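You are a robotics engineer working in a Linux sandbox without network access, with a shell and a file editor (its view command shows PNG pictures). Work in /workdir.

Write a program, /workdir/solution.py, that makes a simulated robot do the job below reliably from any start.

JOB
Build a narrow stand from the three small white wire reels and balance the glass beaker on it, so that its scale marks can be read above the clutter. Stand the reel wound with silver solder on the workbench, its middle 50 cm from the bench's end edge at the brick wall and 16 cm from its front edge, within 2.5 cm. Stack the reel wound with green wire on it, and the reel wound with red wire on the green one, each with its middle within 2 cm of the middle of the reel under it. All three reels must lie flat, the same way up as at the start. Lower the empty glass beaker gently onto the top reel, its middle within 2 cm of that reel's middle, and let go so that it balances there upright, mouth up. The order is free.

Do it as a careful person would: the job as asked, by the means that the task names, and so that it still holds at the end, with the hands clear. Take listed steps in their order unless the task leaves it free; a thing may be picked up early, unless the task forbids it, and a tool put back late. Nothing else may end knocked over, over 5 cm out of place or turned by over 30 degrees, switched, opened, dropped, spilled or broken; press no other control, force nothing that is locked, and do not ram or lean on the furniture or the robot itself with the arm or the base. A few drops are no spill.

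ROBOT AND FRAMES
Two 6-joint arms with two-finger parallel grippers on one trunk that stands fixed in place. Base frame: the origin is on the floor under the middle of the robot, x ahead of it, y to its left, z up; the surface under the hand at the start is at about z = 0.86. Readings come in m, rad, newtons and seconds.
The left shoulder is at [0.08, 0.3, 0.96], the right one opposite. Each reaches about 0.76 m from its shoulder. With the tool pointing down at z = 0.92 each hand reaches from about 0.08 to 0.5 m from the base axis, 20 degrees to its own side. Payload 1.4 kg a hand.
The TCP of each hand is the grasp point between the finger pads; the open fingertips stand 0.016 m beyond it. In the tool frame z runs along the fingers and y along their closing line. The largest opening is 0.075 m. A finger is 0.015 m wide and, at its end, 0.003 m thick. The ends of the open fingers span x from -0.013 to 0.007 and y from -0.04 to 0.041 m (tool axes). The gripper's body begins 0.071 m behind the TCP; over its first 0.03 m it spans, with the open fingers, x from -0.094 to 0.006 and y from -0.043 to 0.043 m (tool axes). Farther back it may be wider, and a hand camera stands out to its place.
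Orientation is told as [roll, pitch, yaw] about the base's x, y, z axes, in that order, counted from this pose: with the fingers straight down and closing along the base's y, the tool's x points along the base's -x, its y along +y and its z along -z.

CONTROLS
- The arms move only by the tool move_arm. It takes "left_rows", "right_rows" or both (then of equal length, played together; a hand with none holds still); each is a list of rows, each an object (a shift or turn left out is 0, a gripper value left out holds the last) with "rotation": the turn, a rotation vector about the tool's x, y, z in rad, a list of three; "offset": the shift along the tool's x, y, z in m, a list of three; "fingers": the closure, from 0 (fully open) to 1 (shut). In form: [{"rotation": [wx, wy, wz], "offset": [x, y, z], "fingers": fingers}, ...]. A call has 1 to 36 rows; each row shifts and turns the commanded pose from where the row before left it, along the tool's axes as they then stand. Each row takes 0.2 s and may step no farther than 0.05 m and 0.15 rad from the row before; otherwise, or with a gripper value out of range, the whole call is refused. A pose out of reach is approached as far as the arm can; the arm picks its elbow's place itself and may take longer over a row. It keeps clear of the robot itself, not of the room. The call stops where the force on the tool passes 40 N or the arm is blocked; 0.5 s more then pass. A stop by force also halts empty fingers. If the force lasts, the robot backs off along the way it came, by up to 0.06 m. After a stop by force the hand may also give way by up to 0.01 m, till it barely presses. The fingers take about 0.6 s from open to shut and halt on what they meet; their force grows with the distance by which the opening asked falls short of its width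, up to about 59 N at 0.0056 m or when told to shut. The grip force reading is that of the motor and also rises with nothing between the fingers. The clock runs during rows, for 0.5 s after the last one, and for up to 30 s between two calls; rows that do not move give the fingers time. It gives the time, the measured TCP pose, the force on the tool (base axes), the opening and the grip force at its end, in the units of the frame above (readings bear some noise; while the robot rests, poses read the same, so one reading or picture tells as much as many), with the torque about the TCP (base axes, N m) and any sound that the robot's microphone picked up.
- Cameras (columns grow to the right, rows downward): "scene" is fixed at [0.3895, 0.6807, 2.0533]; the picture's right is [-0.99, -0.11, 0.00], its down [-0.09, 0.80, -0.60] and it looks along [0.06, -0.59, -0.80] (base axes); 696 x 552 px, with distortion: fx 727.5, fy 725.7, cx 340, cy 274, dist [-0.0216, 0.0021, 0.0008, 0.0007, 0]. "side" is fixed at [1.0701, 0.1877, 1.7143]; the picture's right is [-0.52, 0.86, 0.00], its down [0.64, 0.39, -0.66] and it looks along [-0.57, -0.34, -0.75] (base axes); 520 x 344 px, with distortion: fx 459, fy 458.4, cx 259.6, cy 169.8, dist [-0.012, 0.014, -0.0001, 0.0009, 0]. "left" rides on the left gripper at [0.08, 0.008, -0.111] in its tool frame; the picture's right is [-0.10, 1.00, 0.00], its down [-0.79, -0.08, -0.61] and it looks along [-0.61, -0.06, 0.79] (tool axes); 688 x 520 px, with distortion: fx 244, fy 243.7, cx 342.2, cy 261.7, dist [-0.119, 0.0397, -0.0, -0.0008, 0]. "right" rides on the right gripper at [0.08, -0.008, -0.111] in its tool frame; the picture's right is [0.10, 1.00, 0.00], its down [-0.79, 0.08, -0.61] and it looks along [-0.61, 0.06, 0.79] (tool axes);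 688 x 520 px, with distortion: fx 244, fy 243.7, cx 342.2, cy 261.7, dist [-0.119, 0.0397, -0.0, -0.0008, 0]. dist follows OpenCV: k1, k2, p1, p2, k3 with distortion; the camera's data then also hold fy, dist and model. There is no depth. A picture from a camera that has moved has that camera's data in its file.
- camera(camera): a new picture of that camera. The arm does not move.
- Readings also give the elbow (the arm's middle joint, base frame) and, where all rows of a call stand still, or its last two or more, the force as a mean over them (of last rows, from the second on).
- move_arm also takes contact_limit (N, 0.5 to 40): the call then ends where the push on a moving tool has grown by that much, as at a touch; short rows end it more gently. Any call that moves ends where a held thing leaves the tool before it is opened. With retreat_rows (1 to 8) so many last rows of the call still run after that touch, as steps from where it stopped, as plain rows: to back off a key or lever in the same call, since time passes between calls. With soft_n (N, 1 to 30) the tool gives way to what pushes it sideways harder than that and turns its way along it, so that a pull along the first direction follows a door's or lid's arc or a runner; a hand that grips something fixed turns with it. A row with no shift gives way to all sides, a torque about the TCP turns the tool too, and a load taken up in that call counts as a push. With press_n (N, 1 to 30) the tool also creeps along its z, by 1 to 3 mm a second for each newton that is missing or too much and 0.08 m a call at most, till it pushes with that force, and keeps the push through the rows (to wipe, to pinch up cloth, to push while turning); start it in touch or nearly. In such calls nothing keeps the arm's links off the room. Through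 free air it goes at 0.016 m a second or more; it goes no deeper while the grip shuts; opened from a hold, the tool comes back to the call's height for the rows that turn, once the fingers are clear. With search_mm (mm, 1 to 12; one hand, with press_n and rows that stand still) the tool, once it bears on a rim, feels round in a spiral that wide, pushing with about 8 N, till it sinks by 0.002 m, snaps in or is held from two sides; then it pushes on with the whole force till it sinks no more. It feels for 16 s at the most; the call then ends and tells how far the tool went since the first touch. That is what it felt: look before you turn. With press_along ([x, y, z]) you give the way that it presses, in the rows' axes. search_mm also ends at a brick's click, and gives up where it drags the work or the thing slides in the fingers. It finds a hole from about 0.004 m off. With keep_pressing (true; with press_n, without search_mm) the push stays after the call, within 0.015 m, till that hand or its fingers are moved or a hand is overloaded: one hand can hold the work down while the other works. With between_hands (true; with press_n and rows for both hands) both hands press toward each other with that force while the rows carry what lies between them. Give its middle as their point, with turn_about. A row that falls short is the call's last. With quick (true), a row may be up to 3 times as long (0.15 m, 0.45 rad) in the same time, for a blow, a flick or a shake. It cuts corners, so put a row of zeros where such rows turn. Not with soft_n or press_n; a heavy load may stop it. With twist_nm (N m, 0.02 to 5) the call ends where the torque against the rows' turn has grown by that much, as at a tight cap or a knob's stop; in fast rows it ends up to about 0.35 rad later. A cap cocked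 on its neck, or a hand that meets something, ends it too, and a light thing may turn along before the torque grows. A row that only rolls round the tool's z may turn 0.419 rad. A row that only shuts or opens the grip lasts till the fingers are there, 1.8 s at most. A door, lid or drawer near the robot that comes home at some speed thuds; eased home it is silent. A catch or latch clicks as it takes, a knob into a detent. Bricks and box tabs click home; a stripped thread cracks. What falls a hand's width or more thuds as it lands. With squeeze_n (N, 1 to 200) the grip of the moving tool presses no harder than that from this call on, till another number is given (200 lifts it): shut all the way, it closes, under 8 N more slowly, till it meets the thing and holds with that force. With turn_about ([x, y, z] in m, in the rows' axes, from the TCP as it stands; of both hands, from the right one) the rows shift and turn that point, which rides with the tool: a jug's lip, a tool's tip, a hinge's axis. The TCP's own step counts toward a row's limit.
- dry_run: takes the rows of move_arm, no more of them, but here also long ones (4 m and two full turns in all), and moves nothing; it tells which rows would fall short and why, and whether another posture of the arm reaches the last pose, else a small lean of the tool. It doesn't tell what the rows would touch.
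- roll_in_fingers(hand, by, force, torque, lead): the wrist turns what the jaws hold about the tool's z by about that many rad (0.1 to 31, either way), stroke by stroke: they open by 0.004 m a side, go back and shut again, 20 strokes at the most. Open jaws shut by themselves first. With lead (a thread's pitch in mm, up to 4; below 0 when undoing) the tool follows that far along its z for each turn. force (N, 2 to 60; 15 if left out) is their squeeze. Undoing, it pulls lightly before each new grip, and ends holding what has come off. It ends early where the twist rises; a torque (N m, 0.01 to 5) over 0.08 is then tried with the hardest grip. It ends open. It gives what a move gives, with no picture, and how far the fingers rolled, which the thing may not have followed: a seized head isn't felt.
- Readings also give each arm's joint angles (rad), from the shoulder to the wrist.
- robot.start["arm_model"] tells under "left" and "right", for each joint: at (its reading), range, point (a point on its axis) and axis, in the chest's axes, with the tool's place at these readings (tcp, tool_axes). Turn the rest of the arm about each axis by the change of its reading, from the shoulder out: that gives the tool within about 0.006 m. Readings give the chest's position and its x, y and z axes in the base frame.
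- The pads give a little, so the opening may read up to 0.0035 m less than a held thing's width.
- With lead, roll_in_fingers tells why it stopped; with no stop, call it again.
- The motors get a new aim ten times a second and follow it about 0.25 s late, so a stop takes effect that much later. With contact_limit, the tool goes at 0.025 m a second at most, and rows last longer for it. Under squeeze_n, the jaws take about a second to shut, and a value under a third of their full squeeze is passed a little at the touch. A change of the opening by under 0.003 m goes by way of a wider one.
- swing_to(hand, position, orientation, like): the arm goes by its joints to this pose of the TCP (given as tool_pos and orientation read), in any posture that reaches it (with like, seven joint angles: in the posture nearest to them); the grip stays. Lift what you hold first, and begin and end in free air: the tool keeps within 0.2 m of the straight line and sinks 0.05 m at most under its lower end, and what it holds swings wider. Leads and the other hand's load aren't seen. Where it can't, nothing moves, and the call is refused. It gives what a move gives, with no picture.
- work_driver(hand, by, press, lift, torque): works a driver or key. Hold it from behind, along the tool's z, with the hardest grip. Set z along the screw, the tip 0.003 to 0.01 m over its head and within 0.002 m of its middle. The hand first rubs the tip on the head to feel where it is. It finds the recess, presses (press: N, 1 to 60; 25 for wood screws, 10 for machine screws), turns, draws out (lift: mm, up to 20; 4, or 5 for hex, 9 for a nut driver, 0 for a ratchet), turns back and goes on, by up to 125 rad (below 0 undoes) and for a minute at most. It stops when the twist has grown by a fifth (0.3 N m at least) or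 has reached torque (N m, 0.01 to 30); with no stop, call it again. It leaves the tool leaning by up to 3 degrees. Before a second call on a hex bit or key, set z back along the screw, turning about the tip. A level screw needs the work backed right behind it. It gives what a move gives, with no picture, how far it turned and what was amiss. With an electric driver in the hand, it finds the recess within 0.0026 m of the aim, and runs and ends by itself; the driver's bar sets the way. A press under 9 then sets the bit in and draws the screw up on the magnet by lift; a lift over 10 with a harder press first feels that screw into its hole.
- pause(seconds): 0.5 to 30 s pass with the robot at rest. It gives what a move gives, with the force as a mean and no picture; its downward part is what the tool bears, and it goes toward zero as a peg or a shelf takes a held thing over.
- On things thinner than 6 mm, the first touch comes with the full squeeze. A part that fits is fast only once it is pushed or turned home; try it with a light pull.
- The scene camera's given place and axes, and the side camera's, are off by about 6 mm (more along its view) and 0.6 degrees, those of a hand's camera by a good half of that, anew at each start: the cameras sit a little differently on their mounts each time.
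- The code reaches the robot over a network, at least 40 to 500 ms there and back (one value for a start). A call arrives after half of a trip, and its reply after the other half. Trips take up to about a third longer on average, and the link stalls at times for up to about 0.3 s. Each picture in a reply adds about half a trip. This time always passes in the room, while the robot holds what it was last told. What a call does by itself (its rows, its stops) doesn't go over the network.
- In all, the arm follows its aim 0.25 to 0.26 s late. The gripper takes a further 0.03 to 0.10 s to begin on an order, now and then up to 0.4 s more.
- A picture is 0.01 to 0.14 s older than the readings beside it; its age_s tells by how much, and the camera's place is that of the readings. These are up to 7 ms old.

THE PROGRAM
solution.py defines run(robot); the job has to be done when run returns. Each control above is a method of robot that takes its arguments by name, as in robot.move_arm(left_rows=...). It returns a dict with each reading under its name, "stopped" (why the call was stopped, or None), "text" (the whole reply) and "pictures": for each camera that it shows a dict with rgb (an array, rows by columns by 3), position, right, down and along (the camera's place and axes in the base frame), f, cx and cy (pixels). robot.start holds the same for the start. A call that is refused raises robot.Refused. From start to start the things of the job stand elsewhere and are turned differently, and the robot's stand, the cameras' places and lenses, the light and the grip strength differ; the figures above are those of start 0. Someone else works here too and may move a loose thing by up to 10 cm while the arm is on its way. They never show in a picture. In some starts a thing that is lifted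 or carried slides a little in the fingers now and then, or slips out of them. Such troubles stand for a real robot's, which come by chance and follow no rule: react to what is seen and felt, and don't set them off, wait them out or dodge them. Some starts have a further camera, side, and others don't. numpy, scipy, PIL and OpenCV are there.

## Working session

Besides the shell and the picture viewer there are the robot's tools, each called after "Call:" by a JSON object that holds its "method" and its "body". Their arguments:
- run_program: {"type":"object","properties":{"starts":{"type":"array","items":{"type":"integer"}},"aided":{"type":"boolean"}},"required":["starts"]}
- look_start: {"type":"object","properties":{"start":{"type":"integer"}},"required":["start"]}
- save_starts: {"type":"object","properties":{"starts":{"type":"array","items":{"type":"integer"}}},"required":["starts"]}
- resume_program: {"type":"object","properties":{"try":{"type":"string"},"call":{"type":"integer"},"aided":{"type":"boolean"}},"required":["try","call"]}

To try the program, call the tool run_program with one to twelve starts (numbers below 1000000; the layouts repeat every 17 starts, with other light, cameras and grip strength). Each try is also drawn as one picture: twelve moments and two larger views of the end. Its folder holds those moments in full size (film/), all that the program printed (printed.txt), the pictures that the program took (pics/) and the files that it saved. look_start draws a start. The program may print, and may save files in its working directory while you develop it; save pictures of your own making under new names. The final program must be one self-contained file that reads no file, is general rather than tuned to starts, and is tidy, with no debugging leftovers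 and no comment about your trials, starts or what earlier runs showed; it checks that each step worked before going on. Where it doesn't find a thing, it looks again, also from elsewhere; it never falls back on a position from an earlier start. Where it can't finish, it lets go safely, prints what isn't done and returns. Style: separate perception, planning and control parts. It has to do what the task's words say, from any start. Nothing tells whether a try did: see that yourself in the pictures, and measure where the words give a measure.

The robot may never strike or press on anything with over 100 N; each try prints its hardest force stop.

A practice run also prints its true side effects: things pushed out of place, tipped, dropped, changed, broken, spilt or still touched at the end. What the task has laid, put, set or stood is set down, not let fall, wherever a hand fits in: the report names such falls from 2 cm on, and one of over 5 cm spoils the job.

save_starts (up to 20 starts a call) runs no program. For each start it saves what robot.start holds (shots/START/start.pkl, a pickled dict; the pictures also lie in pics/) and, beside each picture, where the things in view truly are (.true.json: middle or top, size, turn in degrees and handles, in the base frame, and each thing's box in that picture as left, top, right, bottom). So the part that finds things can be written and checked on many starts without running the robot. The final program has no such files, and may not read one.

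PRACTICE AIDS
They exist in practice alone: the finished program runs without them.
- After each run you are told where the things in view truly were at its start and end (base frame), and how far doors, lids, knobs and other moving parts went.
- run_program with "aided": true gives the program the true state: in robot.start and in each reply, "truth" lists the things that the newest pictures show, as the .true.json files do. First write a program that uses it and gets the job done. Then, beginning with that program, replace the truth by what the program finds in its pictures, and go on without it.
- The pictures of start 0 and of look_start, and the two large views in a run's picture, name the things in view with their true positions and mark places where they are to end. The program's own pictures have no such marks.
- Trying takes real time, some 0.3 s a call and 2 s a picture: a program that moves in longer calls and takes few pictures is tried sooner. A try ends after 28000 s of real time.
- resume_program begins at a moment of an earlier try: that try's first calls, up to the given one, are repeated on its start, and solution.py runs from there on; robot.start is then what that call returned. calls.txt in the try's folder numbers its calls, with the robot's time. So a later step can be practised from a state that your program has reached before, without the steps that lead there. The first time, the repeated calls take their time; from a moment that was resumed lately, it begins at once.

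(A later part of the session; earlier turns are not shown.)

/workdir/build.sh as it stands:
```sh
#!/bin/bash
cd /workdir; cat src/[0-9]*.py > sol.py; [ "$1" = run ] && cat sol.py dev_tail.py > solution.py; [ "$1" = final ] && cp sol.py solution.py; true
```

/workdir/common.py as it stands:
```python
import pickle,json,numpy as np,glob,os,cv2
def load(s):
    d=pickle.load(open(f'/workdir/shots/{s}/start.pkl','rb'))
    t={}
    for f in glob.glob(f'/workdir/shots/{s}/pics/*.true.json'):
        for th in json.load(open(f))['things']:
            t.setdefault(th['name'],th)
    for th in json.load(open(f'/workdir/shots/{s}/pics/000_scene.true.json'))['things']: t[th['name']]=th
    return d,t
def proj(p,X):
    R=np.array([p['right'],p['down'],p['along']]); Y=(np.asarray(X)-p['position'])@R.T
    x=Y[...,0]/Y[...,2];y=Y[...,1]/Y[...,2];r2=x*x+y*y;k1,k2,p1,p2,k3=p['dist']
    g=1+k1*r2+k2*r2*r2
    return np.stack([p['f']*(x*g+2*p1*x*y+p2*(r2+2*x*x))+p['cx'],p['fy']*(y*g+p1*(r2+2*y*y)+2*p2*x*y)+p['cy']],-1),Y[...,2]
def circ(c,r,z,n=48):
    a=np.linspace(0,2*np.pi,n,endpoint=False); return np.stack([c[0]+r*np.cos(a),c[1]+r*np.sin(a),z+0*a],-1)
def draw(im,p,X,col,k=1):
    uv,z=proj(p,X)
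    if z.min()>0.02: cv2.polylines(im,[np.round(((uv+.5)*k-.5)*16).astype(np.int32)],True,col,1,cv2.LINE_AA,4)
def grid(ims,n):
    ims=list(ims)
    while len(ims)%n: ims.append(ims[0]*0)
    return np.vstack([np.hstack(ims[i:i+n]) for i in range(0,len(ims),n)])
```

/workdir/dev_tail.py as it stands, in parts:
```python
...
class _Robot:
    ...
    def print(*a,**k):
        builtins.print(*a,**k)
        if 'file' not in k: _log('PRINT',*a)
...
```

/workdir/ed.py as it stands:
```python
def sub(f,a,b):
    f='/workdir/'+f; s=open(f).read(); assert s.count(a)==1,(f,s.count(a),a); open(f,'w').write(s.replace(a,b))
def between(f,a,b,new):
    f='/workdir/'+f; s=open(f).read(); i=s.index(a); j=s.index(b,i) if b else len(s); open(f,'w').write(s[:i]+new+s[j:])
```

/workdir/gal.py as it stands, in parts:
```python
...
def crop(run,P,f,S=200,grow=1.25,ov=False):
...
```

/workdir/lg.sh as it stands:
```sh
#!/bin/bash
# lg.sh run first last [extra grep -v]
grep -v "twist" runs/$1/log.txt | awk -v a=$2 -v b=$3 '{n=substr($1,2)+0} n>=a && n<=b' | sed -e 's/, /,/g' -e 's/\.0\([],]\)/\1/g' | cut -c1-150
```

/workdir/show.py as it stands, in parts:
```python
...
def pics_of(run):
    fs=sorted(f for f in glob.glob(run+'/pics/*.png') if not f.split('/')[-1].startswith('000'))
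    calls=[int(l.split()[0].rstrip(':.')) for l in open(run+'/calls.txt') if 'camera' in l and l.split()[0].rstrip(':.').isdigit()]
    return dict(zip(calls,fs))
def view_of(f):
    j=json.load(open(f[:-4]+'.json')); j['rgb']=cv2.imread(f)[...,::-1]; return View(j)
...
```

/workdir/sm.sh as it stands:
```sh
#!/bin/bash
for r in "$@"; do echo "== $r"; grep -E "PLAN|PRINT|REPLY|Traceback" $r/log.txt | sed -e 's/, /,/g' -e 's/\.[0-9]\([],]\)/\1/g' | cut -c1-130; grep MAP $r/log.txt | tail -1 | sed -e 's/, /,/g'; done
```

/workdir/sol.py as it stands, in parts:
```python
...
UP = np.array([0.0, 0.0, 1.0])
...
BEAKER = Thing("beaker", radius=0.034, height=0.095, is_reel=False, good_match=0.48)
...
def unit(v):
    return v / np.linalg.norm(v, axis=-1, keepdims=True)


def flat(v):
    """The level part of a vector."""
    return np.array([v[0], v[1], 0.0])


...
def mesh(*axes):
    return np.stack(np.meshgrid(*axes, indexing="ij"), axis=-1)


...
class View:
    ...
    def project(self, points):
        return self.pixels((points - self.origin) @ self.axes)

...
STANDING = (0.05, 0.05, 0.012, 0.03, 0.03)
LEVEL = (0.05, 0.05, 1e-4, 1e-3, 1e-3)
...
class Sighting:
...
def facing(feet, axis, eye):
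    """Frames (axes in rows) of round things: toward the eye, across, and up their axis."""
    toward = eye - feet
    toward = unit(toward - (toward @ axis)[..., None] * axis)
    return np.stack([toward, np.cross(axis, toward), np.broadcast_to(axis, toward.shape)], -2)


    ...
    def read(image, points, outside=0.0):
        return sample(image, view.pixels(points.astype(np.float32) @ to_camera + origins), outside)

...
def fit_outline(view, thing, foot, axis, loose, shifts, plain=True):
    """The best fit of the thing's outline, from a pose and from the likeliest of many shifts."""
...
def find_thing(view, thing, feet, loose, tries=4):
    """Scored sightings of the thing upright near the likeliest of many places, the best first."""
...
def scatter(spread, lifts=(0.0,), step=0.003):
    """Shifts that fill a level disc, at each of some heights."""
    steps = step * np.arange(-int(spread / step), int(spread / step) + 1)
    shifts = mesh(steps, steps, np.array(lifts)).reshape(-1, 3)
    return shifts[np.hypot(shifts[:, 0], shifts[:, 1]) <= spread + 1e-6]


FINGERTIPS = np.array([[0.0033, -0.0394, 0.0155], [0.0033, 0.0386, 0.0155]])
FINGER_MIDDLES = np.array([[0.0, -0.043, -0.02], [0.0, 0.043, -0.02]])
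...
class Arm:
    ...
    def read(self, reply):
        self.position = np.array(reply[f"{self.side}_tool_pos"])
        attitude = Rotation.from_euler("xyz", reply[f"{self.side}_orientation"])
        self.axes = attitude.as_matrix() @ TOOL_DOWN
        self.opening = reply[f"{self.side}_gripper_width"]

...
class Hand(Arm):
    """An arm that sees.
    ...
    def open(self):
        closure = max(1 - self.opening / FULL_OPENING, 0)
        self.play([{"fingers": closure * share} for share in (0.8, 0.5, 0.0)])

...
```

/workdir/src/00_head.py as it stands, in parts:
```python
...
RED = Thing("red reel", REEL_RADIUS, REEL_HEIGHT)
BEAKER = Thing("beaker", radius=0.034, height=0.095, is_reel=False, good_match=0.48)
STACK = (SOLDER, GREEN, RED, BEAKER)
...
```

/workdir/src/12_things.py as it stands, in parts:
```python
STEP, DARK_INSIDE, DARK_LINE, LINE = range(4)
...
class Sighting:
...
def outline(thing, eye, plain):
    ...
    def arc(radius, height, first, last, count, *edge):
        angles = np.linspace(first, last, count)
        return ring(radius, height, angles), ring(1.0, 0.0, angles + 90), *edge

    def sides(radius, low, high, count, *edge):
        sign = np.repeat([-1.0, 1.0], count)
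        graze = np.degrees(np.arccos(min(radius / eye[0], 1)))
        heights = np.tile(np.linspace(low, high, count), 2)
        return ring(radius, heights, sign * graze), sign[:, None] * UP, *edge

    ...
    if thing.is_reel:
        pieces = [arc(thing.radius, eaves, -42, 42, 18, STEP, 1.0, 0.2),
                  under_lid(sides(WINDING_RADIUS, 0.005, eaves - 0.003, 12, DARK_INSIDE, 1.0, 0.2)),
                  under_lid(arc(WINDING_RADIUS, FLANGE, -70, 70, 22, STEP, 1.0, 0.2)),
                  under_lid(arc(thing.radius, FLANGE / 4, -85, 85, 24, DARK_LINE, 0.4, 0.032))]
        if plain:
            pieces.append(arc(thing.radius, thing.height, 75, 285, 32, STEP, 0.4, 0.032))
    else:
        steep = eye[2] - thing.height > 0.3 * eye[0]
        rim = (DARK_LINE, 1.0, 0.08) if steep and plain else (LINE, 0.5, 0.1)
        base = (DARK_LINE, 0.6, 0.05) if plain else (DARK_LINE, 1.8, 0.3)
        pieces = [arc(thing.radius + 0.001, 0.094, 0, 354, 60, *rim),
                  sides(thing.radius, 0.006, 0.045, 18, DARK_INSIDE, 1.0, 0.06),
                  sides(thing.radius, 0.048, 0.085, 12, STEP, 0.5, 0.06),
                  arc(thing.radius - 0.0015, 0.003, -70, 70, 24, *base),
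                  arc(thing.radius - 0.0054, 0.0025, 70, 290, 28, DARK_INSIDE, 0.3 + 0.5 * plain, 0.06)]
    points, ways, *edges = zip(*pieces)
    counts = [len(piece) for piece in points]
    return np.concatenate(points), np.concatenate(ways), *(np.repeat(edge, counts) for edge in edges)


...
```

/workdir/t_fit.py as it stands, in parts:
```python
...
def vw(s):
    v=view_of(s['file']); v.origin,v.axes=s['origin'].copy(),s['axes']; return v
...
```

```bash
cd /workdir; export OMP_NUM_THREADS=1; for s in 2 0; do n=$(grep ">touch_down" runs/011_start$s/log.txt | tail -1 | sed 's/^\[\([0-9]*\).*/\1/'); ./lg.sh 011_start$s $((n-1)) 999 | cut -c1-120; done; python - <<'E'
from common import *
d,t=load(0); print([j['range'] for j in d['arm_model']['right']['joints']] if 'joints' in d['arm_model']['right'] else d['arm_model']['right'])
import re
for f in sorted(glob.glob('runs/011*/log.txt')):
    for h in 'lr':
        a=np.array([eval(m) for m in re.findall(r'twist %s (\[.*?\])'%h,open(f).read())])
        if len(a)>3: print(f[5:16],h,np.median(a,0).round(1),a.std(0).round(1))
E
```

```text
[324 482]   mv r 1 [621.3,-90.9,1015.2] lead [3.3,4,9.2] [0.3,-1.2,0.2] F [-8.7,-3.6,-4.6] w 67.9
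[325 482]    fit red m0.90 d [-0,0,0.1] ax [0,0] err [9.2,3,-6.8] z 56.0 tilt 0 
[325 482]    fit bea m0.63 d [-0,0,-0] ax [0.3,-0.1] err [2.7,0,-5.1] z 93.0 tilt 1 F
[325 482]    fit bea m0.69 d [2.7,1.1,-1] ax [-0.5,-0.7] err [5.5,1.1,-6.1] z 93.0 tilt 1 H
[325 482] >touch_down
[326 485]   mv r 1 [621.2,-90.7,1015.4] lead [3.4,3.8,6.5] [0.3,-1.2,0.2] F [-1.8,-0.7,-1.8] w 67.9
[327 486]   mv r 1 [621.3,-90.6,1014.9] lead [4.3,4.3,4.5] [0.4,-1.1,0.3] F [-3.5,-1.7,-0.3] w 67.9
[328 487]   mv r 1 [622.2,-90.4,1013.5] lead [4.3,4.7,3.4] [0.4,-1.1,0.3] F [-2.7,-1.5,0] w 67.9
[329 488]   mv r 1 [623.4,-89.6,1014.9] lead [3.1,4.2,-0.5] [0.2,-0.6,0.4] F [0.2,0.2,0.4] w 67.9
[330 490]   mv r 1 [623.7,-89.8,1011.3] lead [1.6,3.9,0.6] [0.3,-0.5,0.2] F [-1.6,0.3,-0.2] w 67.9
[331 491]   mv r 1 [622.4,-89.7,1008] lead [1.4,3.5,1.4] [0.3,-0.8,0.1] F [0.9,0.3,1.3] w 67.9
[332 492]   mv r 1 [624,-89.5,1005.7] lead [-0.4,2.9,1.2] [0,-0.3,0] F [3.1,0.9,2.8] w 67.9
[333 493]   mv r 1 [624,-89.3,1005.6] lead [-2.1,2.2,-1.2] [-0.2,0.2,0] F [1.9,0.8,0.4] w 67.9
[334 495]   mv r 1 [623.8,-89,1005.5] lead [-3.7,1.1,-3.6] [-0.4,0.8,0.1] F [2.7,0,0.2] w 67.9
[335 496]   mv r 1 [623.2,-89.3,1006.1] lead [-3.1,1.4,2.6] [-0.3,0.6,0] F [-1.6,0,-2.4] w 67.9
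[335 496] >withdraw
[336 498]   mv r 3 [621.2,-90.2,1003.6] lead [-1.1,2.3,5.1] [-0.1,-0.2,-0] F [-1.6,-0.3,-1.9] w 74.9
[337 499]   mv r 4 [570.8,-109.3,1006] lead [-2.2,2.1,2.7] [0.1,-0.6,-0.1] F [4.8,1.5,1.2] w 74.9
[338 501]   mv r 3 [564.4,-111.7,1045.9] lead [-1.6,2.6,5.4] [0.3,-0.3,0.2] F [4.3,1.9,1.7] w 74.9
[338 501] >inspect_stack
[339 503]   mv r 5 [525.6,-123.8,1083] lead [0,4,-2.4] [-0.1,0.7,0.4] F [-5.9,-2.2,-4.3] w 74.9
[340 503]    fit red m0.88 d [7.9,-1.4,-3.8] ax [0.4,-0.1] err [8.1,-0.5,-8.6] z 56.0 tilt 0 
[340 503]    fit gre m0.86 d [-3.3,-1.1,-0] ax [-0,-0] err [9.1,-0.8,-7.9] z 28.0 tilt 0 L
[340 503]    fit sol m0.78 d [-0.9,-2.3,0] ax [0,0] err [9.2,-1.1,-7.9] z 0.0 tilt 0 L
[340 503]    fit bea m0.47 d [8.8,3,0] ax [0,0] err [8.2,-0.7,-7.9] z 84.0 tilt 0 L
[340 503] >review
[340 503] >overview
[341 507]   mv r 9 [302.9,-294.3,1046.2] lead [-3.6,-2.2,0.9] [0.1,0.8,0.2] F [2,1.8,1.8] w 74.9
[343 507] MAP 4 [('bea',[0.2,-3.7]),('red',[1.5,-3.7]),('gre',[1.1,-3.8]),('sol',[1.2,-4.1])] off [[-6.8,-1.5,13.9],[2.9
[343 507] PRINT Done: the three reels are stacked and the beaker stands on them.
[264 320]   mv l 1 [571.2,-94.8,1017.1] lead [2.6,-1,3.1] [-0.4,-1.2,-0] F [-5.4,3.2,-2.8] w 67.9
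[265 320]    fit red m0.93 d [0.5,1.6,0.2] ax [-0.1,0.1] err [11,2.2,-7.7] z 56.0 tilt 0 
[265 320]    fit bea m0.63 d [0,0,0] ax [0.1,0] err [6.3,5.4,-7.6] z 96.0 tilt 0 F
[265 320]    fit bea m0.65 d [0.3,-0.2,-0.1] ax [0.3,0.3] err [6.6,5.1,-7.7] z 96.0 tilt 0 H
[265 320] >touch_down
[266 321]   mv l 1 [571,-94.3,1015] lead [2.8,-1.5,2.7] [-0.5,-1.3,-0.1] F [0.2,0.3,1] w 67.9
[267 322]   mv l 1 [570.9,-94.1,1013.6] lead [3.2,-1.8,1.6] [-0.6,-1.4,-0] F [-0.1,0.3,1.4] w 67.9
[268 323]   mv l 1 [571.4,-94.6,1005.2] lead [3.1,-1.6,7.5] [-0.8,-1.5,-0] F [-0.4,0.7,-0.5] w 67.9
[269 324]   mv l 1 [571.8,-95.1,1004.7] lead [2.6,-0.9,5.5] [-0.9,-1.4,-0] F [3.2,-1.6,1.4] w 67.9
[270 325]   mv l 1 [573.8,-96.2,1005] lead [0.1,0.9,2.7] [-0.2,-0.5,0] F [4.9,-5.1,2.5] w 67.9
[271 326]   mv l 1 [573.2,-95.7,1005.2] lead [0.7,0.4,9.3] [-0.6,-0.9,-0.1] F [-2.9,1.5,-2.4] w 67.9
[271 326] >withdraw
[272 328]   mv l 3 [574,-96.3,1008.5] lead [-0.1,1,6] [-0.2,-0.3,0.1] F [5.3,-4.2,1.4] w 74.8
[273 329]   mv l 4 [531.3,-62,1007.3] lead [-1,0.3,7.2] [-0.4,-0.7,0] F [1.3,-1.1,1] w 74.8
[274 331]   mv l 3 [527.2,-60,1050.3] lead [-1.7,0.7,10.4] [-0.7,-0.5,0.1] F [-0.3,1.1,-2.3] w 74.8
[274 331] >inspect_stack
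[275 332]   mv l 4 [492.2,-36.8,1086.6] lead [0.6,-0.3,-5.7] [0.3,0.8,0] F [-3,2.5,-0.9] w 74.8
[276 333]   mv l 1 [494.7,-38.4,1071.2] lead [0.5,0.3,-6.4] [0.3,0.7,0] F [0,0.2,2.2] w 74.8
[277 333]    fit red m0.91 d [5.6,-1.9,-0.8] ax [0.2,-0] err [8.6,0.4,-10.3] z 56.0 tilt 0 
[277 333]    fit gre m0.89 d [-3.7,0.2,0] ax [0,-0] err [9.6,1.5,-10] z 28.0 tilt 0 L
[277 333]    fit sol m0.83 d [-1.7,0.5,0] ax [0,-0] err [8.9,1,-9.9] z 0.0 tilt 0 L
[277 333]    fit bea m0.46 d [4.4,-7.3,-0] ax [0,0] err [6.6,0,-10] z 84.0 tilt 0 L
[277 333] >review
[277 333] >overview
[278 337]   mv l 11 [303.4,299.7,1046.4] lead [-3.1,0.6,-2.4] [-0.1,0.7,-0.7] F [1.1,-1.3,1.3] w 74.8
[280 337] MAP 4 [('bea',[0.5,-2.4]),('red',[3.1,-2.1]),('gre',[3.4,-0.9]),('sol',[2.7,-1.4])] off [[5.3,3.7,-9.5],[-6.4,
[280 337] PRINT Done: the three reels are stacked and the beaker stands on them.
{'at': [0.00401, 0.4653, 0.0, 1.6249, 1.03812, 1.5769, -0.00559], 'range': [[-2.58309, 3.01942], [-1.53589, 2.05949], [0.0, 0.0], [0.03491, 3.05433], [-1.53589, 1.53589], [0.03491, 3.10669], [-2.05949, 2.05949]], 'point': [[0.06, -0.3, -0.0409], [0.08, -0.2999, 0.0], [0.08, -0.2999, 0.0], [0.1984, -0.2994, 0.2359], [0.4409, -0.2984, 0.1664], [0.4814, -0.2983, 0.0929], [0.4424, -0.2987, 0.0571]], 'axis': [[0.0, 0.0, 1.0], [-0.004, 1.0, 0.0], [0.0, 0.0, 0.0], [-0.004, 1.0, 0.0], [-0.004, 1.0, 0.0], [-0.9999, -0.004, -0.0132], [0.0133, -0.0061, -0.9999]], 'slides': [False, False, False, False, False, False, False], 'tcp': [0.4001, -0.2999, -0.0744], 'tool_axes': [[-0.9999, -0.0095, -0.0132], [-0.0095, 0.9999, -0.0062], [0.0133, -0.0061, -0.9999]]}
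011_start0/ l [ 1.5 -2.2 -1.4] [0.3 1.2 0.4]
011_start0/ r [ 1.3  4.4 -1.2] [0.3 0.8 0.3]
011_start16 r [-0.2 -1.2 -0.3] [0.3 1.  0.5]
011_start2/ l [ 0.4  1.6 -0.6] [0.3 1.2 0.5]
011_start2/ r [-0.3 -2.3  0.1] [0.2 0.7 0.2]
011_start3/ l [-2.2  0.8  2.4] [0.2 1.3 0.4]
011_start3/ r [ 2.3  0.4 -2. ] [0.3 0.7 0.3]
011_start5/ r [-0.   3.2  0.1] [0.4 0.9 0.4]
011_start6/ r [-0.1  3.8 -0.1] [0.3 0.3 0.3]
```

```bash
cd /workdir; export OMP_NUM_THREADS=1 OPENBLAS_NUM_THREADS=1; cat > t_bias.py <<'E'
from show import *
from gal import crop
ims=[]
for run in sorted(glob.glob('runs/009*')+glob.glob('runs/01*')):
    if not os.path.exists(run+'/fits.pkl'): continue
    P=pics_of(run); fits=pickle.load(open(run+'/fits.pkl','rb'))
    by={}
    for f in fits: by.setdefault(f[0],[]).append(f)
    out=[]
    for n,L in by.items():
        r=[f for f in L if f[4]=='red reel' and f[11]>.75]; b=[f for f in L if f[4]=='beaker']
        if not(r and b): continue
        r=r[0]; b=b[0]; e=r[9]-r[12][0]; v=view_of(P[n]); v.origin,v.axes=r[2],r[3]; ref=b[12][0]+e; h=unit(flat(ref-v.origin))
        if b[7][0]<.02:
            x=fit_outline(v,BEAKER,ref,r[10],STANDING,scatter(.006,step=.001),False)
            out=['held used %.1f refit %.1f m%.2f'%((b[9]-ref)@h*1000,(x.foot-ref)@h*1000,x.match)]
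        else:
            v.origin,v.axes=b[2],b[3]
            for pl in (False,True):
                x=fit_outline(v,BEAKER,b[5],UP,LEVEL,scatter(.024,step=.002),pl); out.append('top%d %.1f m%.2f'%(pl,(x.foot-ref)@h*1000,x.match))
            eye=facing(x.foot,UP,v.origin)@(v.origin-x.foot); out.append('slope %.2f'%((eye[2]-.095)/eye[0]))
            ims.append(crop(run,P,(n,0,v.origin,v.axes,'beaker',0,0,0,False,x.foot,x.axis,x.match),S=300,grow=1.3,ov=False))
    print(run[5:],out)
cv2.imwrite('pics/show.png',grid(ims[-5:],5))
E
python t_bias.py
```

```text
009_start1 ['held used -7.3 refit -5.7 m0.67']
009_start10 ['held used -4.6 refit -5.3 m0.66']
009_start15 ['held used 0.9 refit -7.8 m0.67']
009_start4 ['held used -3.3 refit -5.5 m0.56']
009_start6 []
010_start12 ['held used -4.8 refit -5.6 m0.58']
010_start16 []
010_start3 []
010_start6 ['held used -5.1 refit -5.8 m0.62', 'top0 0.2 m0.45', 'top1 -0.7 m0.48', 'slope 0.14']
011_start0 ['held used -5.7 refit -5.0 m0.65', 'top0 -1.3 m0.46', 'top1 -1.3 m0.58', 'slope 0.20']
011_start16 ['held used -3.4 refit -3.0 m0.65', 'top0 5.0 m0.61', 'top1 4.7 m0.57', 'slope 0.32']
011_start2 ['held used -7.1 refit -4.4 m0.75', 'top0 0.1 m0.47', 'top1 0.8 m0.50', 'slope 0.31']
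011_start3 ['held used -4.4 refit -5.7 m0.70', 'top0 2.9 m0.50', 'top1 2.6 m0.51', 'slope 0.16']
011_start5 ['held used -5.0 refit -5.1 m0.64', 'top0 -0.1 m0.47', 'top1 1.6 m0.50', 'slope 0.45']
011_start6 []
```

View /workdir/pics/show.png

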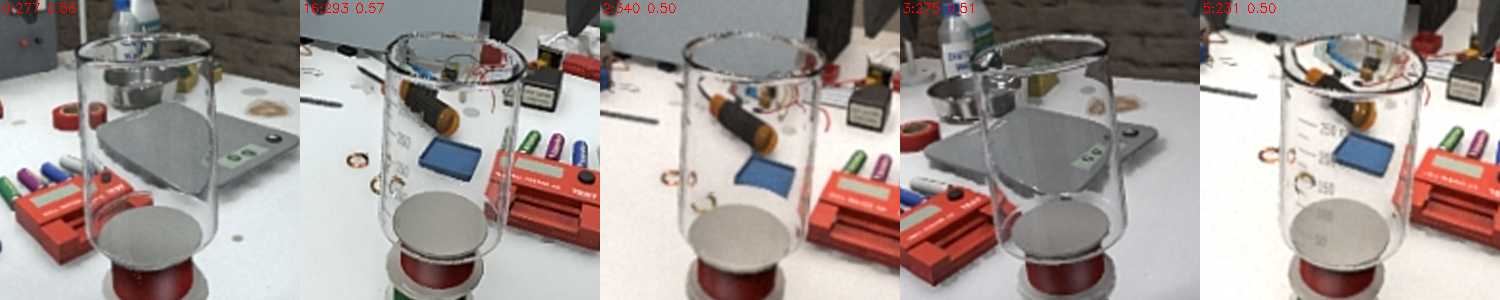

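```bash
cd /workdir; export OMP_NUM_THREADS=1 OPENBLAS_NUM_THREADS=1; python - <<'E'
from ed import *
sub('src/00_head.py','radius=0.034','radius=0.0352')
between('src/12_things.py','        steep = eye[2]','    points, ways, *edges','''        slope = (eye[2] - thing.height) / eye[0]
        rim = (DARK_LINE, 1.0, 0.08) if slope > 0.3 and plain else (LINE, 0.5, 0.1)
        base = (DARK_LINE, 0.6, 0.05) if slope > 0.05 or plain else (DARK_LINE, 1.8, 0.3)
        pieces = [arc(thing.radius + 0.0005, 0.094, 0, 354, 60, *rim),
                  sides(thing.radius, 0.006, 0.045, 18, DARK_INSIDE, 1.0, 0.06),
                  sides(thing.radius, 0.048, 0.085, 12, STEP, 0.5, 0.06),
                  arc(thing.radius - 0.0015, 0.003, -70, 70, 24, *base)]
        if plain:
            pieces.append(arc(thing.radius - 0.0056, 0.0025, 70, 290, 28, DARK_INSIDE, 0.8, 0.06))
''')
E
./build.sh; python t_bias.py; python t_fit.py b; cat > t_nob.py <<'E'
from t_fit import *
o=[]
for s in S:
    if s['name']=='red reel' and not s['held'] and s['true'][2]>.91 and s['origin'][2]>1.03 and s['m']>.7 and not any(x['run']==s['run'] and x['n']==s['n'] and x['name']=='beaker' for x in S):
        o.append(round(fit_outline(vw(s),BEAKER,s['foot']+UP*.028,UP,LEVEL,scatter(.024,step=.002),False).match,2))
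print('no beaker',o)
E
python t_nob.py
```

```text
009_start1 ['held used -7.3 refit -3.6 m0.65']
009_start10 ['held used -4.6 refit 0.3 m0.60']
009_start15 ['held used 0.9 refit -3.3 m0.64']
009_start4 ['held used -3.3 refit 0.1 m0.51']
009_start6 []
010_start12 ['held used -4.8 refit -4.6 m0.56']
010_start16 []
010_start3 []
010_start6 ['held used -5.1 refit -2.3 m0.55', 'top0 0.8 m0.48', 'top1 0.7 m0.47', 'slope 0.14']
011_start0 ['held used -5.7 refit -1.6 m0.56', 'top0 0.2 m0.57', 'top1 -0.4 m0.50', 'slope 0.20']
011_start16 ['held used -3.4 refit 0.6 m0.63', 'top0 5.5 m0.65', 'top1 5.6 m0.53', 'slope 0.32']
011_start2 ['held used -7.1 refit 0.1 m0.70', 'top0 3.7 m0.72', 'top1 4.1 m0.55', 'slope 0.31']
011_start3 ['held used -4.4 refit -3.2 m0.63', 'top0 -6.4 m0.54', 'top1 -4.7 m0.50', 'slope 0.17']
011_start5 ['held used -5.0 refit 0.6 m0.56', 'top0 4.0 m0.68', 'top1 4.4 m0.52', 'slope 0.44']
011_start6 []
102 29.612082719802856
beaker 1 100 match [0.41 0.55 0.67] err [ 6.66 11.55 17.06] false [0.27 0.42 0.49] tilt [1.49 3.19]
    [('09_start4', 180, 0.41, 16), ('09_start4', 184, 0.48, 15), ('10_start6', 358, 0.8, 17)]
beaker 0 2 match [0.61 0.62 0.66] err [ 9.87 11.66 11.86] false [0.39 0.45 0.46] tilt [4.82 5.93]
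    []
no beaker [0.46, 0.34, 0.29, 0.33, 0.19, 0.3]
```

```bash
cd /workdir; export OMP_NUM_THREADS=1 OPENBLAS_NUM_THREADS=1; sed -i 's/radius=0.0352/radius=0.0345/' src/00_head.py; ./build.sh; python t_bias.py | grep held; python t_nob.py; python t_fit.py b; cat > t_spot.py <<'E'
from show import *
for run in sorted(glob.glob('runs/009*')+glob.glob('runs/01*')):
    if not os.path.exists(run+'/fits.pkl'): continue
    P=pics_of(run); fits=pickle.load(open(run+'/fits.pkl','rb'))
    r=[f for f in fits if f[4]=='red reel' and f[12][0][2]>.91]; b=[f for f in fits if f[4]=='beaker' and f[12][0][2]>.93]
    if not b: continue
    top=r[-1][12][0]+UP*.028; out=[]
    for c in ('scene','side'):
        L=[n for n in P if c in P[n]]
        for n in L[-2:]:
            f=find_thing(view_of(P[n]),BEAKER,top+scatter(.035),LEVEL,2)
            out.append((c,int(n>b[-1][0]),[(round(float(s),2),round(x.match,2)) for s,x in f[:1]]))
    print(run[5:],out)
E
python t_spot.py
```

```text
009_start1 ['held used -7.3 refit -5.3 m0.67']
009_start10 ['held used -4.6 refit -2.8 m0.64']
009_start15 ['held used 0.9 refit -6.2 m0.68']
009_start4 ['held used -3.3 refit -2.6 m0.54']
010_start12 ['held used -4.8 refit -5.7 m0.59']
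010_start6 ['held used -5.1 refit -4.6 m0.60', 'top0 0.7 m0.50', 'top1 0.3 m0.47', 'slope 0.14']
011_start0 ['held used -5.7 refit -4.4 m0.60', 'top0 0.0 m0.62', 'top1 -0.5 m0.54', 'slope 0.20']
011_start16 ['held used -3.4 refit -1.4 m0.65', 'top0 9.4 m0.69', 'top1 5.3 m0.52', 'slope 0.32']
011_start2 ['held used -7.1 refit -2.6 m0.77', 'top0 1.1 m0.72', 'top1 2.2 m0.55', 'slope 0.31']
011_start3 ['held used -4.4 refit -5.3 m0.67', 'top0 3.5 m0.52', 'top1 3.2 m0.50', 'slope 0.16']
011_start5 ['held used -5.0 refit -2.5 m0.60', 'top0 1.9 m0.70', 'top1 2.5 m0.54', 'slope 0.45']
no beaker [0.42, 0.34, 0.3, 0.32, 0.19, 0.3]
102 26.009668350219727
beaker 1 100 match [0.45 0.59 0.7 ] err [ 3.1   7.88 15.25] false [0.27 0.41 0.48] tilt [1.17 3.15]
    [('09_start4', 180, 0.45, 15), ('09_start4', 184, 0.45, 11)]
beaker 0 2 match [0.62 0.62 0.65] err [ 7.78 11.9  12.36] false [0.39 0.45 0.46] tilt [2.46 3.61]
    []
009_start1 [('scene', 0, []), ('scene', 0, []), ('side', 0, []), ('side', 0, [])]
009_start10 [('scene', 0, []), ('scene', 0, []), ('side', 0, []), ('side', 0, [])]
009_start15 [('scene', 0, []), ('scene', 0, []), ('side', 0, []), ('side', 0, [])]
009_start4 [('scene', 0, []), ('scene', 0, []), ('side', 0, []), ('side', 0, [])]
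010_start12 [('scene', 0, []), ('scene', 1, [(0.19, 0.61)]), ('side', 0, []), ('side', 1, [(0.2, 0.67)])]
010_start6 [('scene', 0, []), ('scene', 0, []), ('side', 0, []), ('side', 0, [])]
011_start0 [('scene', 0, []), ('scene', 1, [(0.35, 0.7)]), ('side', 0, []), ('side', 1, [(0.32, 0.67)])]
011_start16 [('scene', 0, []), ('scene', 1, [(0.17, 0.52)]), ('side', 0, []), ('side', 1, [(0.29, 0.63)])]
011_start2 [('scene', 0, []), ('scene', 1, [(0.24, 0.6)]), ('side', 0, []), ('side', 1, [(0.32, 0.69)])]
011_start3 [('scene', 0, []), ('scene', 1, [(0.12, 0.6)]), ('side', 0, []), ('side', 1, [(0.24, 0.62)])]
011_start5 [('scene', 0, []), ('scene', 1, [(0.1, 0.59)]), ('side', 0, []), ('side', 1, [(0.12, 0.58)])]
```

```bash
cd /workdir; ./sm.sh runs/011_start{3,16,0,2} | grep -v MAP; grep -h "lens" runs/011*/log.txt | awk '{printf "%s ", $4$5$6} END {print ""}'
```

```text
== runs/011_start3
[32 57] PLAN solder reel right 33.0 [0,0] [595,-329,860] [552,-147,860] 0.21
[85 125] PLAN green reel right 40.0 [-15,0] [505,-323,860] [552,-153,888] 1.04
[96 143] PRINT Looking again: the green reel is no longer where it was.
[102 152] PLAN green reel right 33.0 [0,0] [520,-388,860] [552,-153,888] 2.70
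[156 214] PLAN red reel right 40.0 [0,0] [527,36,860] [549,-154,916] 1.01
[207 274] PLAN beaker left 68.0 [0,0] [691,68,860] [551,-155,944] 1.06
[278 353] PRINT Done: the three reels are stacked and the beaker stands on them.
== runs/011_start16
[24 53] PLAN solder reel right 33.0 [0,0] [603,-326,860] [556,-152,860] 0.23
[69 121] PLAN green reel right 40.0 [0,0] [500,-297,860] [560,-151,888] 0.87
[116 185] PLAN beaker right 63.0 [0,0] [541,-0,860] [661,-0,860] 0.21
[161 253] PLAN red reel right 46.0 [0,0] [515,85,860] [563,-149,916] 1.04
[173 275] PRINT Looking again: the red reel is no longer where it was.
[179 287] PLAN red reel right 40.0 [0,0] [467,60,860] [563,-149,916] 1.41
[234 366] PLAN beaker right 63.0 [0,0] [663,3,860] [564,-151,944] 0.76
[296 448] PRINT Done: the three reels are stacked and the beaker stands on them.
== runs/011_start0
[24 44] PLAN solder reel right 33.0 [0,0] [592,-262,860] [555,-96,860] 0.25
[71 102] PLAN solder reel right 40.0 [0,0] [555,-107,860] [555,-96,860] 0.03
[110 145] PLAN green reel right 40.0 [0,0] [513,-264,860] [557,-93,888] 0.92
[121 160] PRINT Looking again: the green reel is no longer where it was.
[127 169] PLAN green reel right 46.0 [0,0] [610,-270,860] [557,-93,888] 0.93
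[172 220] PLAN red reel right 46.0 [0,0] [534,85,860] [558,-94,916] 0.98
[223 275] PLAN beaker left 63.0 [0,0] [632,142,860] [561,-93,944] 0.79
[280 337] PRINT Done: the three reels are stacked and the beaker stands on them.
== runs/011_start2
[24 52] PLAN solder reel right 40.0 [0,0] [632,-236,860] [604,-102,860] 0.20
[65 116] PLAN green reel right 40.0 [0,0] [542,-209,860] [606,-100,888] 0.83
[120 189] PLAN red reel right 46.0 [0,0] [560,84,860] [606,-98,916] 1.28
[173 262] PLAN beaker left 52.0 [0,0] [660,153,860] [560,33,860] 0.16
[219 327] PLAN beaker right 58.0 [0,0] [563,36,860] [609,-97,944] 0.63
[223 336] PRINT Looking again: the beaker is not where it was.
[228 348] PLAN beaker left 68.0 [-15,0] [635,-12,860] [555,87,860] 0.73
[288 433] PLAN beaker right 63.0 [0,0] [559,86,860] [609,-97,944] 0.70
[343 507] PRINT Done: the three reels are stacked and the beaker stands on them.
[-1.8,-4.0,1.9] [-4.3,0.9,1.4] [2.2,-0.7,-1.5] [-4.8,4.7,1.5] [-3.1,-3.1,5.3] [-3.2,0.4,1.6] None None None None None [2.9,-1.2,1.5] [-4.2,-3.6,3.0] None [-2.3,-1.6,-3.3] [0.3,2.0,-1.5] None None [-4.2,-1.4,7.9] 
```

```bash
cd /workdir; export OMP_NUM_THREADS=1 OPENBLAS_NUM_THREADS=1; cat > t_lens.py <<'E'
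from show import *
ims=[]
for run,side,k in eval(sys.argv[1]):
    P=pics_of('runs/'+run); L=[n for n in P if side in P[n]][:k]; b=0
    for n in L:
        v=view_of(P[n]); b=np.maximum(b,v.grey); ims.append(cv2.imread(P[n])[170:370,190:500])
    ims+=[ims[0]*0]*(4-k)
    ims.append(np.dstack([(b>.42)*127+(b>.6)*127]*3).astype(np.uint8)[170:370,190:500])
cv2.imwrite('pics/show.png',grid(ims,5))
E
python t_lens.py "[('011_start3','left',4),('011_start3','right',2),('011_start6','right',3),('011_start5','right',2)]"
```

```text
(no output)
```

View /workdir/pics/show.png

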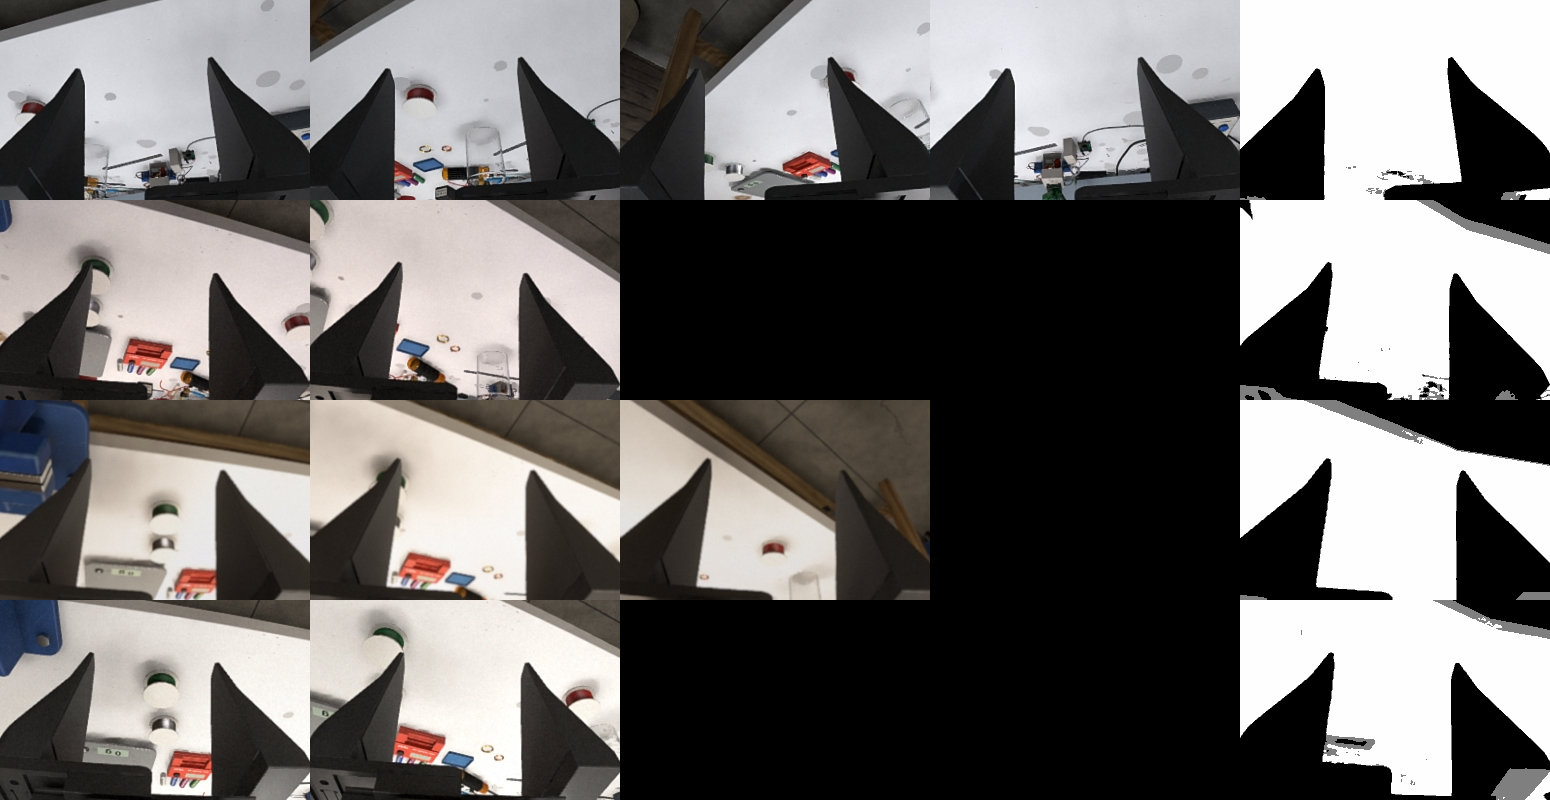

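```bash
cd /workdir; export OMP_NUM_THREADS=1 OPENBLAS_NUM_THREADS=1; cat > t_l2.py <<'E'
from show import *
import sol
class R: pass
for run in sorted(glob.glob('runs/009*')+glob.glob('runs/011*')):
  for side in ('left','right'):
    r=R(); r.start=load(int(run.split('start')[1]))[0]; h=Hand(r,side)
    P=pics_of(run); L=[n for n in P if side in P[n]][:3]; b=0
    for n in L: v=view_of(P[n]); b=np.maximum(b,v.grey)
    axes=v.axes@h.mount_axes.T; pos=v.origin-axes@h.mount; d=lambda p:v.project(pos+p@axes.T)
    o=[];tips=[]
    for tip,mid in zip(d(FINGERTIPS),d(FINGER_MIDDLES)):
        px=mesh(np.arange(520),np.arange(688))[...,::-1]; f=px[(b<.42)&(np.linalg.norm(px-tip,axis=-1)<40)]; a=f@unit(tip-mid); q=f[a>a.max()-3].mean(0); ar=b[np.linalg.norm(px-q,axis=-1)<10]
        o+=[(q-tip).round(1),round(float(np.mean(ar<.42)),2),round(float(np.mean(ar<.6)),2)]; tips.append(q)
    fit=least_squares(lambda s:(d(FINGERTIPS-s)-tips).ravel(),np.zeros(3))
    print(run[5:],side[0],*o,(fit.x*1000).round(1),np.abs(fit.fun).max().round(1))
E
python t_l2.py
```

```text
009_start1 l [0.1 2. ] 0.29 0.33 [-4.3  1.5] 0.28 0.31 [ 3.4  1.6 -3.8] 0.4
009_start1 r [ 0.7 -8.2] 0.29 0.35 [ 3.6 -6.4] 0.31 0.35 [-5.5 -0.8  0.5] 0.6
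009_start10 l [-1.2 -4.8] 0.31 0.35 [-1.9 -6. ] 0.28 0.33 [-2.4  0.7 -2.6] 0.5
009_start10 r [-6.   2.2] 0.29 0.34 [ -9.3 -38.6] 0.2 0.74 [ -4.3   5.8 -14.4] 20.4
009_start12 l [-2.  -1.6] 0.31 0.34 [-5.9 -2.1] 0.27 0.28 [ 1.2  2.6 -4.6] 0.3
009_start12 r [ 29.7 -12.5] 0.03 0.08 [ 0.1 -0.9] 0.31 0.35 [ 16.8 -13.3 -39.7] 6.9
009_start15 l [-18.7 -34.5] 0.19 0.48 [ 0.8 -0.9] 0.28 0.31 [-17.2   3.1   9.5] 18.2
009_start15 r [8.6 0.5] 0.26 0.31 [-13.4 -36.1] 0.41 0.99 [  8.7   1.6 -39.7] 17.6
009_start4 l [3.1 3.4] 0.29 0.35 [-5.6  3.3] 0.25 0.32 [ 6.9  1.5 -7.4] 0.4
009_start4 r [1.8 0.4] 0.25 0.32 [-10.3 -37.3] 0.51 0.88 [  0.9   3.3 -25.5] 18.6
009_start6 l [-2.5 -0.5] 0.3 0.34 [-3.9 -0.8] 0.26 0.31 [ 0.3  2.  -1.5] 0.2
009_start6 r [-1.   0.3] 0.28 0.35 [-15.  -35.2] 0.95 1.0 [  3.    5.7 -27.4] 17.3
011_start0 l [ 4.9 -1. ] 0.3 0.34 [ 7.5 -2. ] 0.3 0.35 [-1.8 -4.   1.9] 0.4
011_start0 r [-2.5 -5.8] 0.3 0.35 [ 0.9 -4. ] 0.31 0.36 [-4.4  0.9  1.7] 0.7
011_start16 l [2.5 1.8] 0.3 0.34 [0.4 1.5] 0.26 0.32 [ 2.2 -0.7 -1.5] 0.2
011_start16 r [34.4  3.1] 0.03 0.06 [-5.1 -5.3] 0.32 0.33 [ 33.3 -16.2 -58.8] 2.7
011_start2 l [1.9 0.3] 0.3 0.34 [ 7.5 -0.2] 0.3 0.35 [-3.  -3.1  5.4] 0.0
011_start2 r [-1.3 -3.5] 0.29 0.35 [ 1.2 -2.8] 0.29 0.33 [-3.1  0.3  1.4] 0.2
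011_start3 l [-10.   0.] 0.33 0.36 [-4.7 -0.8] 0.3 0.32 [-3.9  4.   5.3] 0.1
011_start3 r [1.8 5.2] 0.27 0.32 [1.2 5.9] 0.32 0.35 [ 2.9 -1.2  1.5] 0.4
011_start5 l [ 2.9 -3.4] 0.3 0.36 [ 7.7 -3.8] 0.29 0.35 [-4.2 -3.6  3.2] 0.0
011_start5 r [ 3.5 -5.6] 0.28 0.32 [ 2.3 -5.9] 0.3 0.34 [-2.3 -1.6 -3.3] 0.2
011_start6 l [-2.5 -0.5] 0.3 0.34 [-3.9 -0.8] 0.26 0.31 [ 0.3  2.  -1.5] 0.2
011_start6 r [-0.8  0.5] 0.29 0.35 [-14.1 -35.7] 0.9 0.97 [  2.4   5.3 -26.5] 17.7
```

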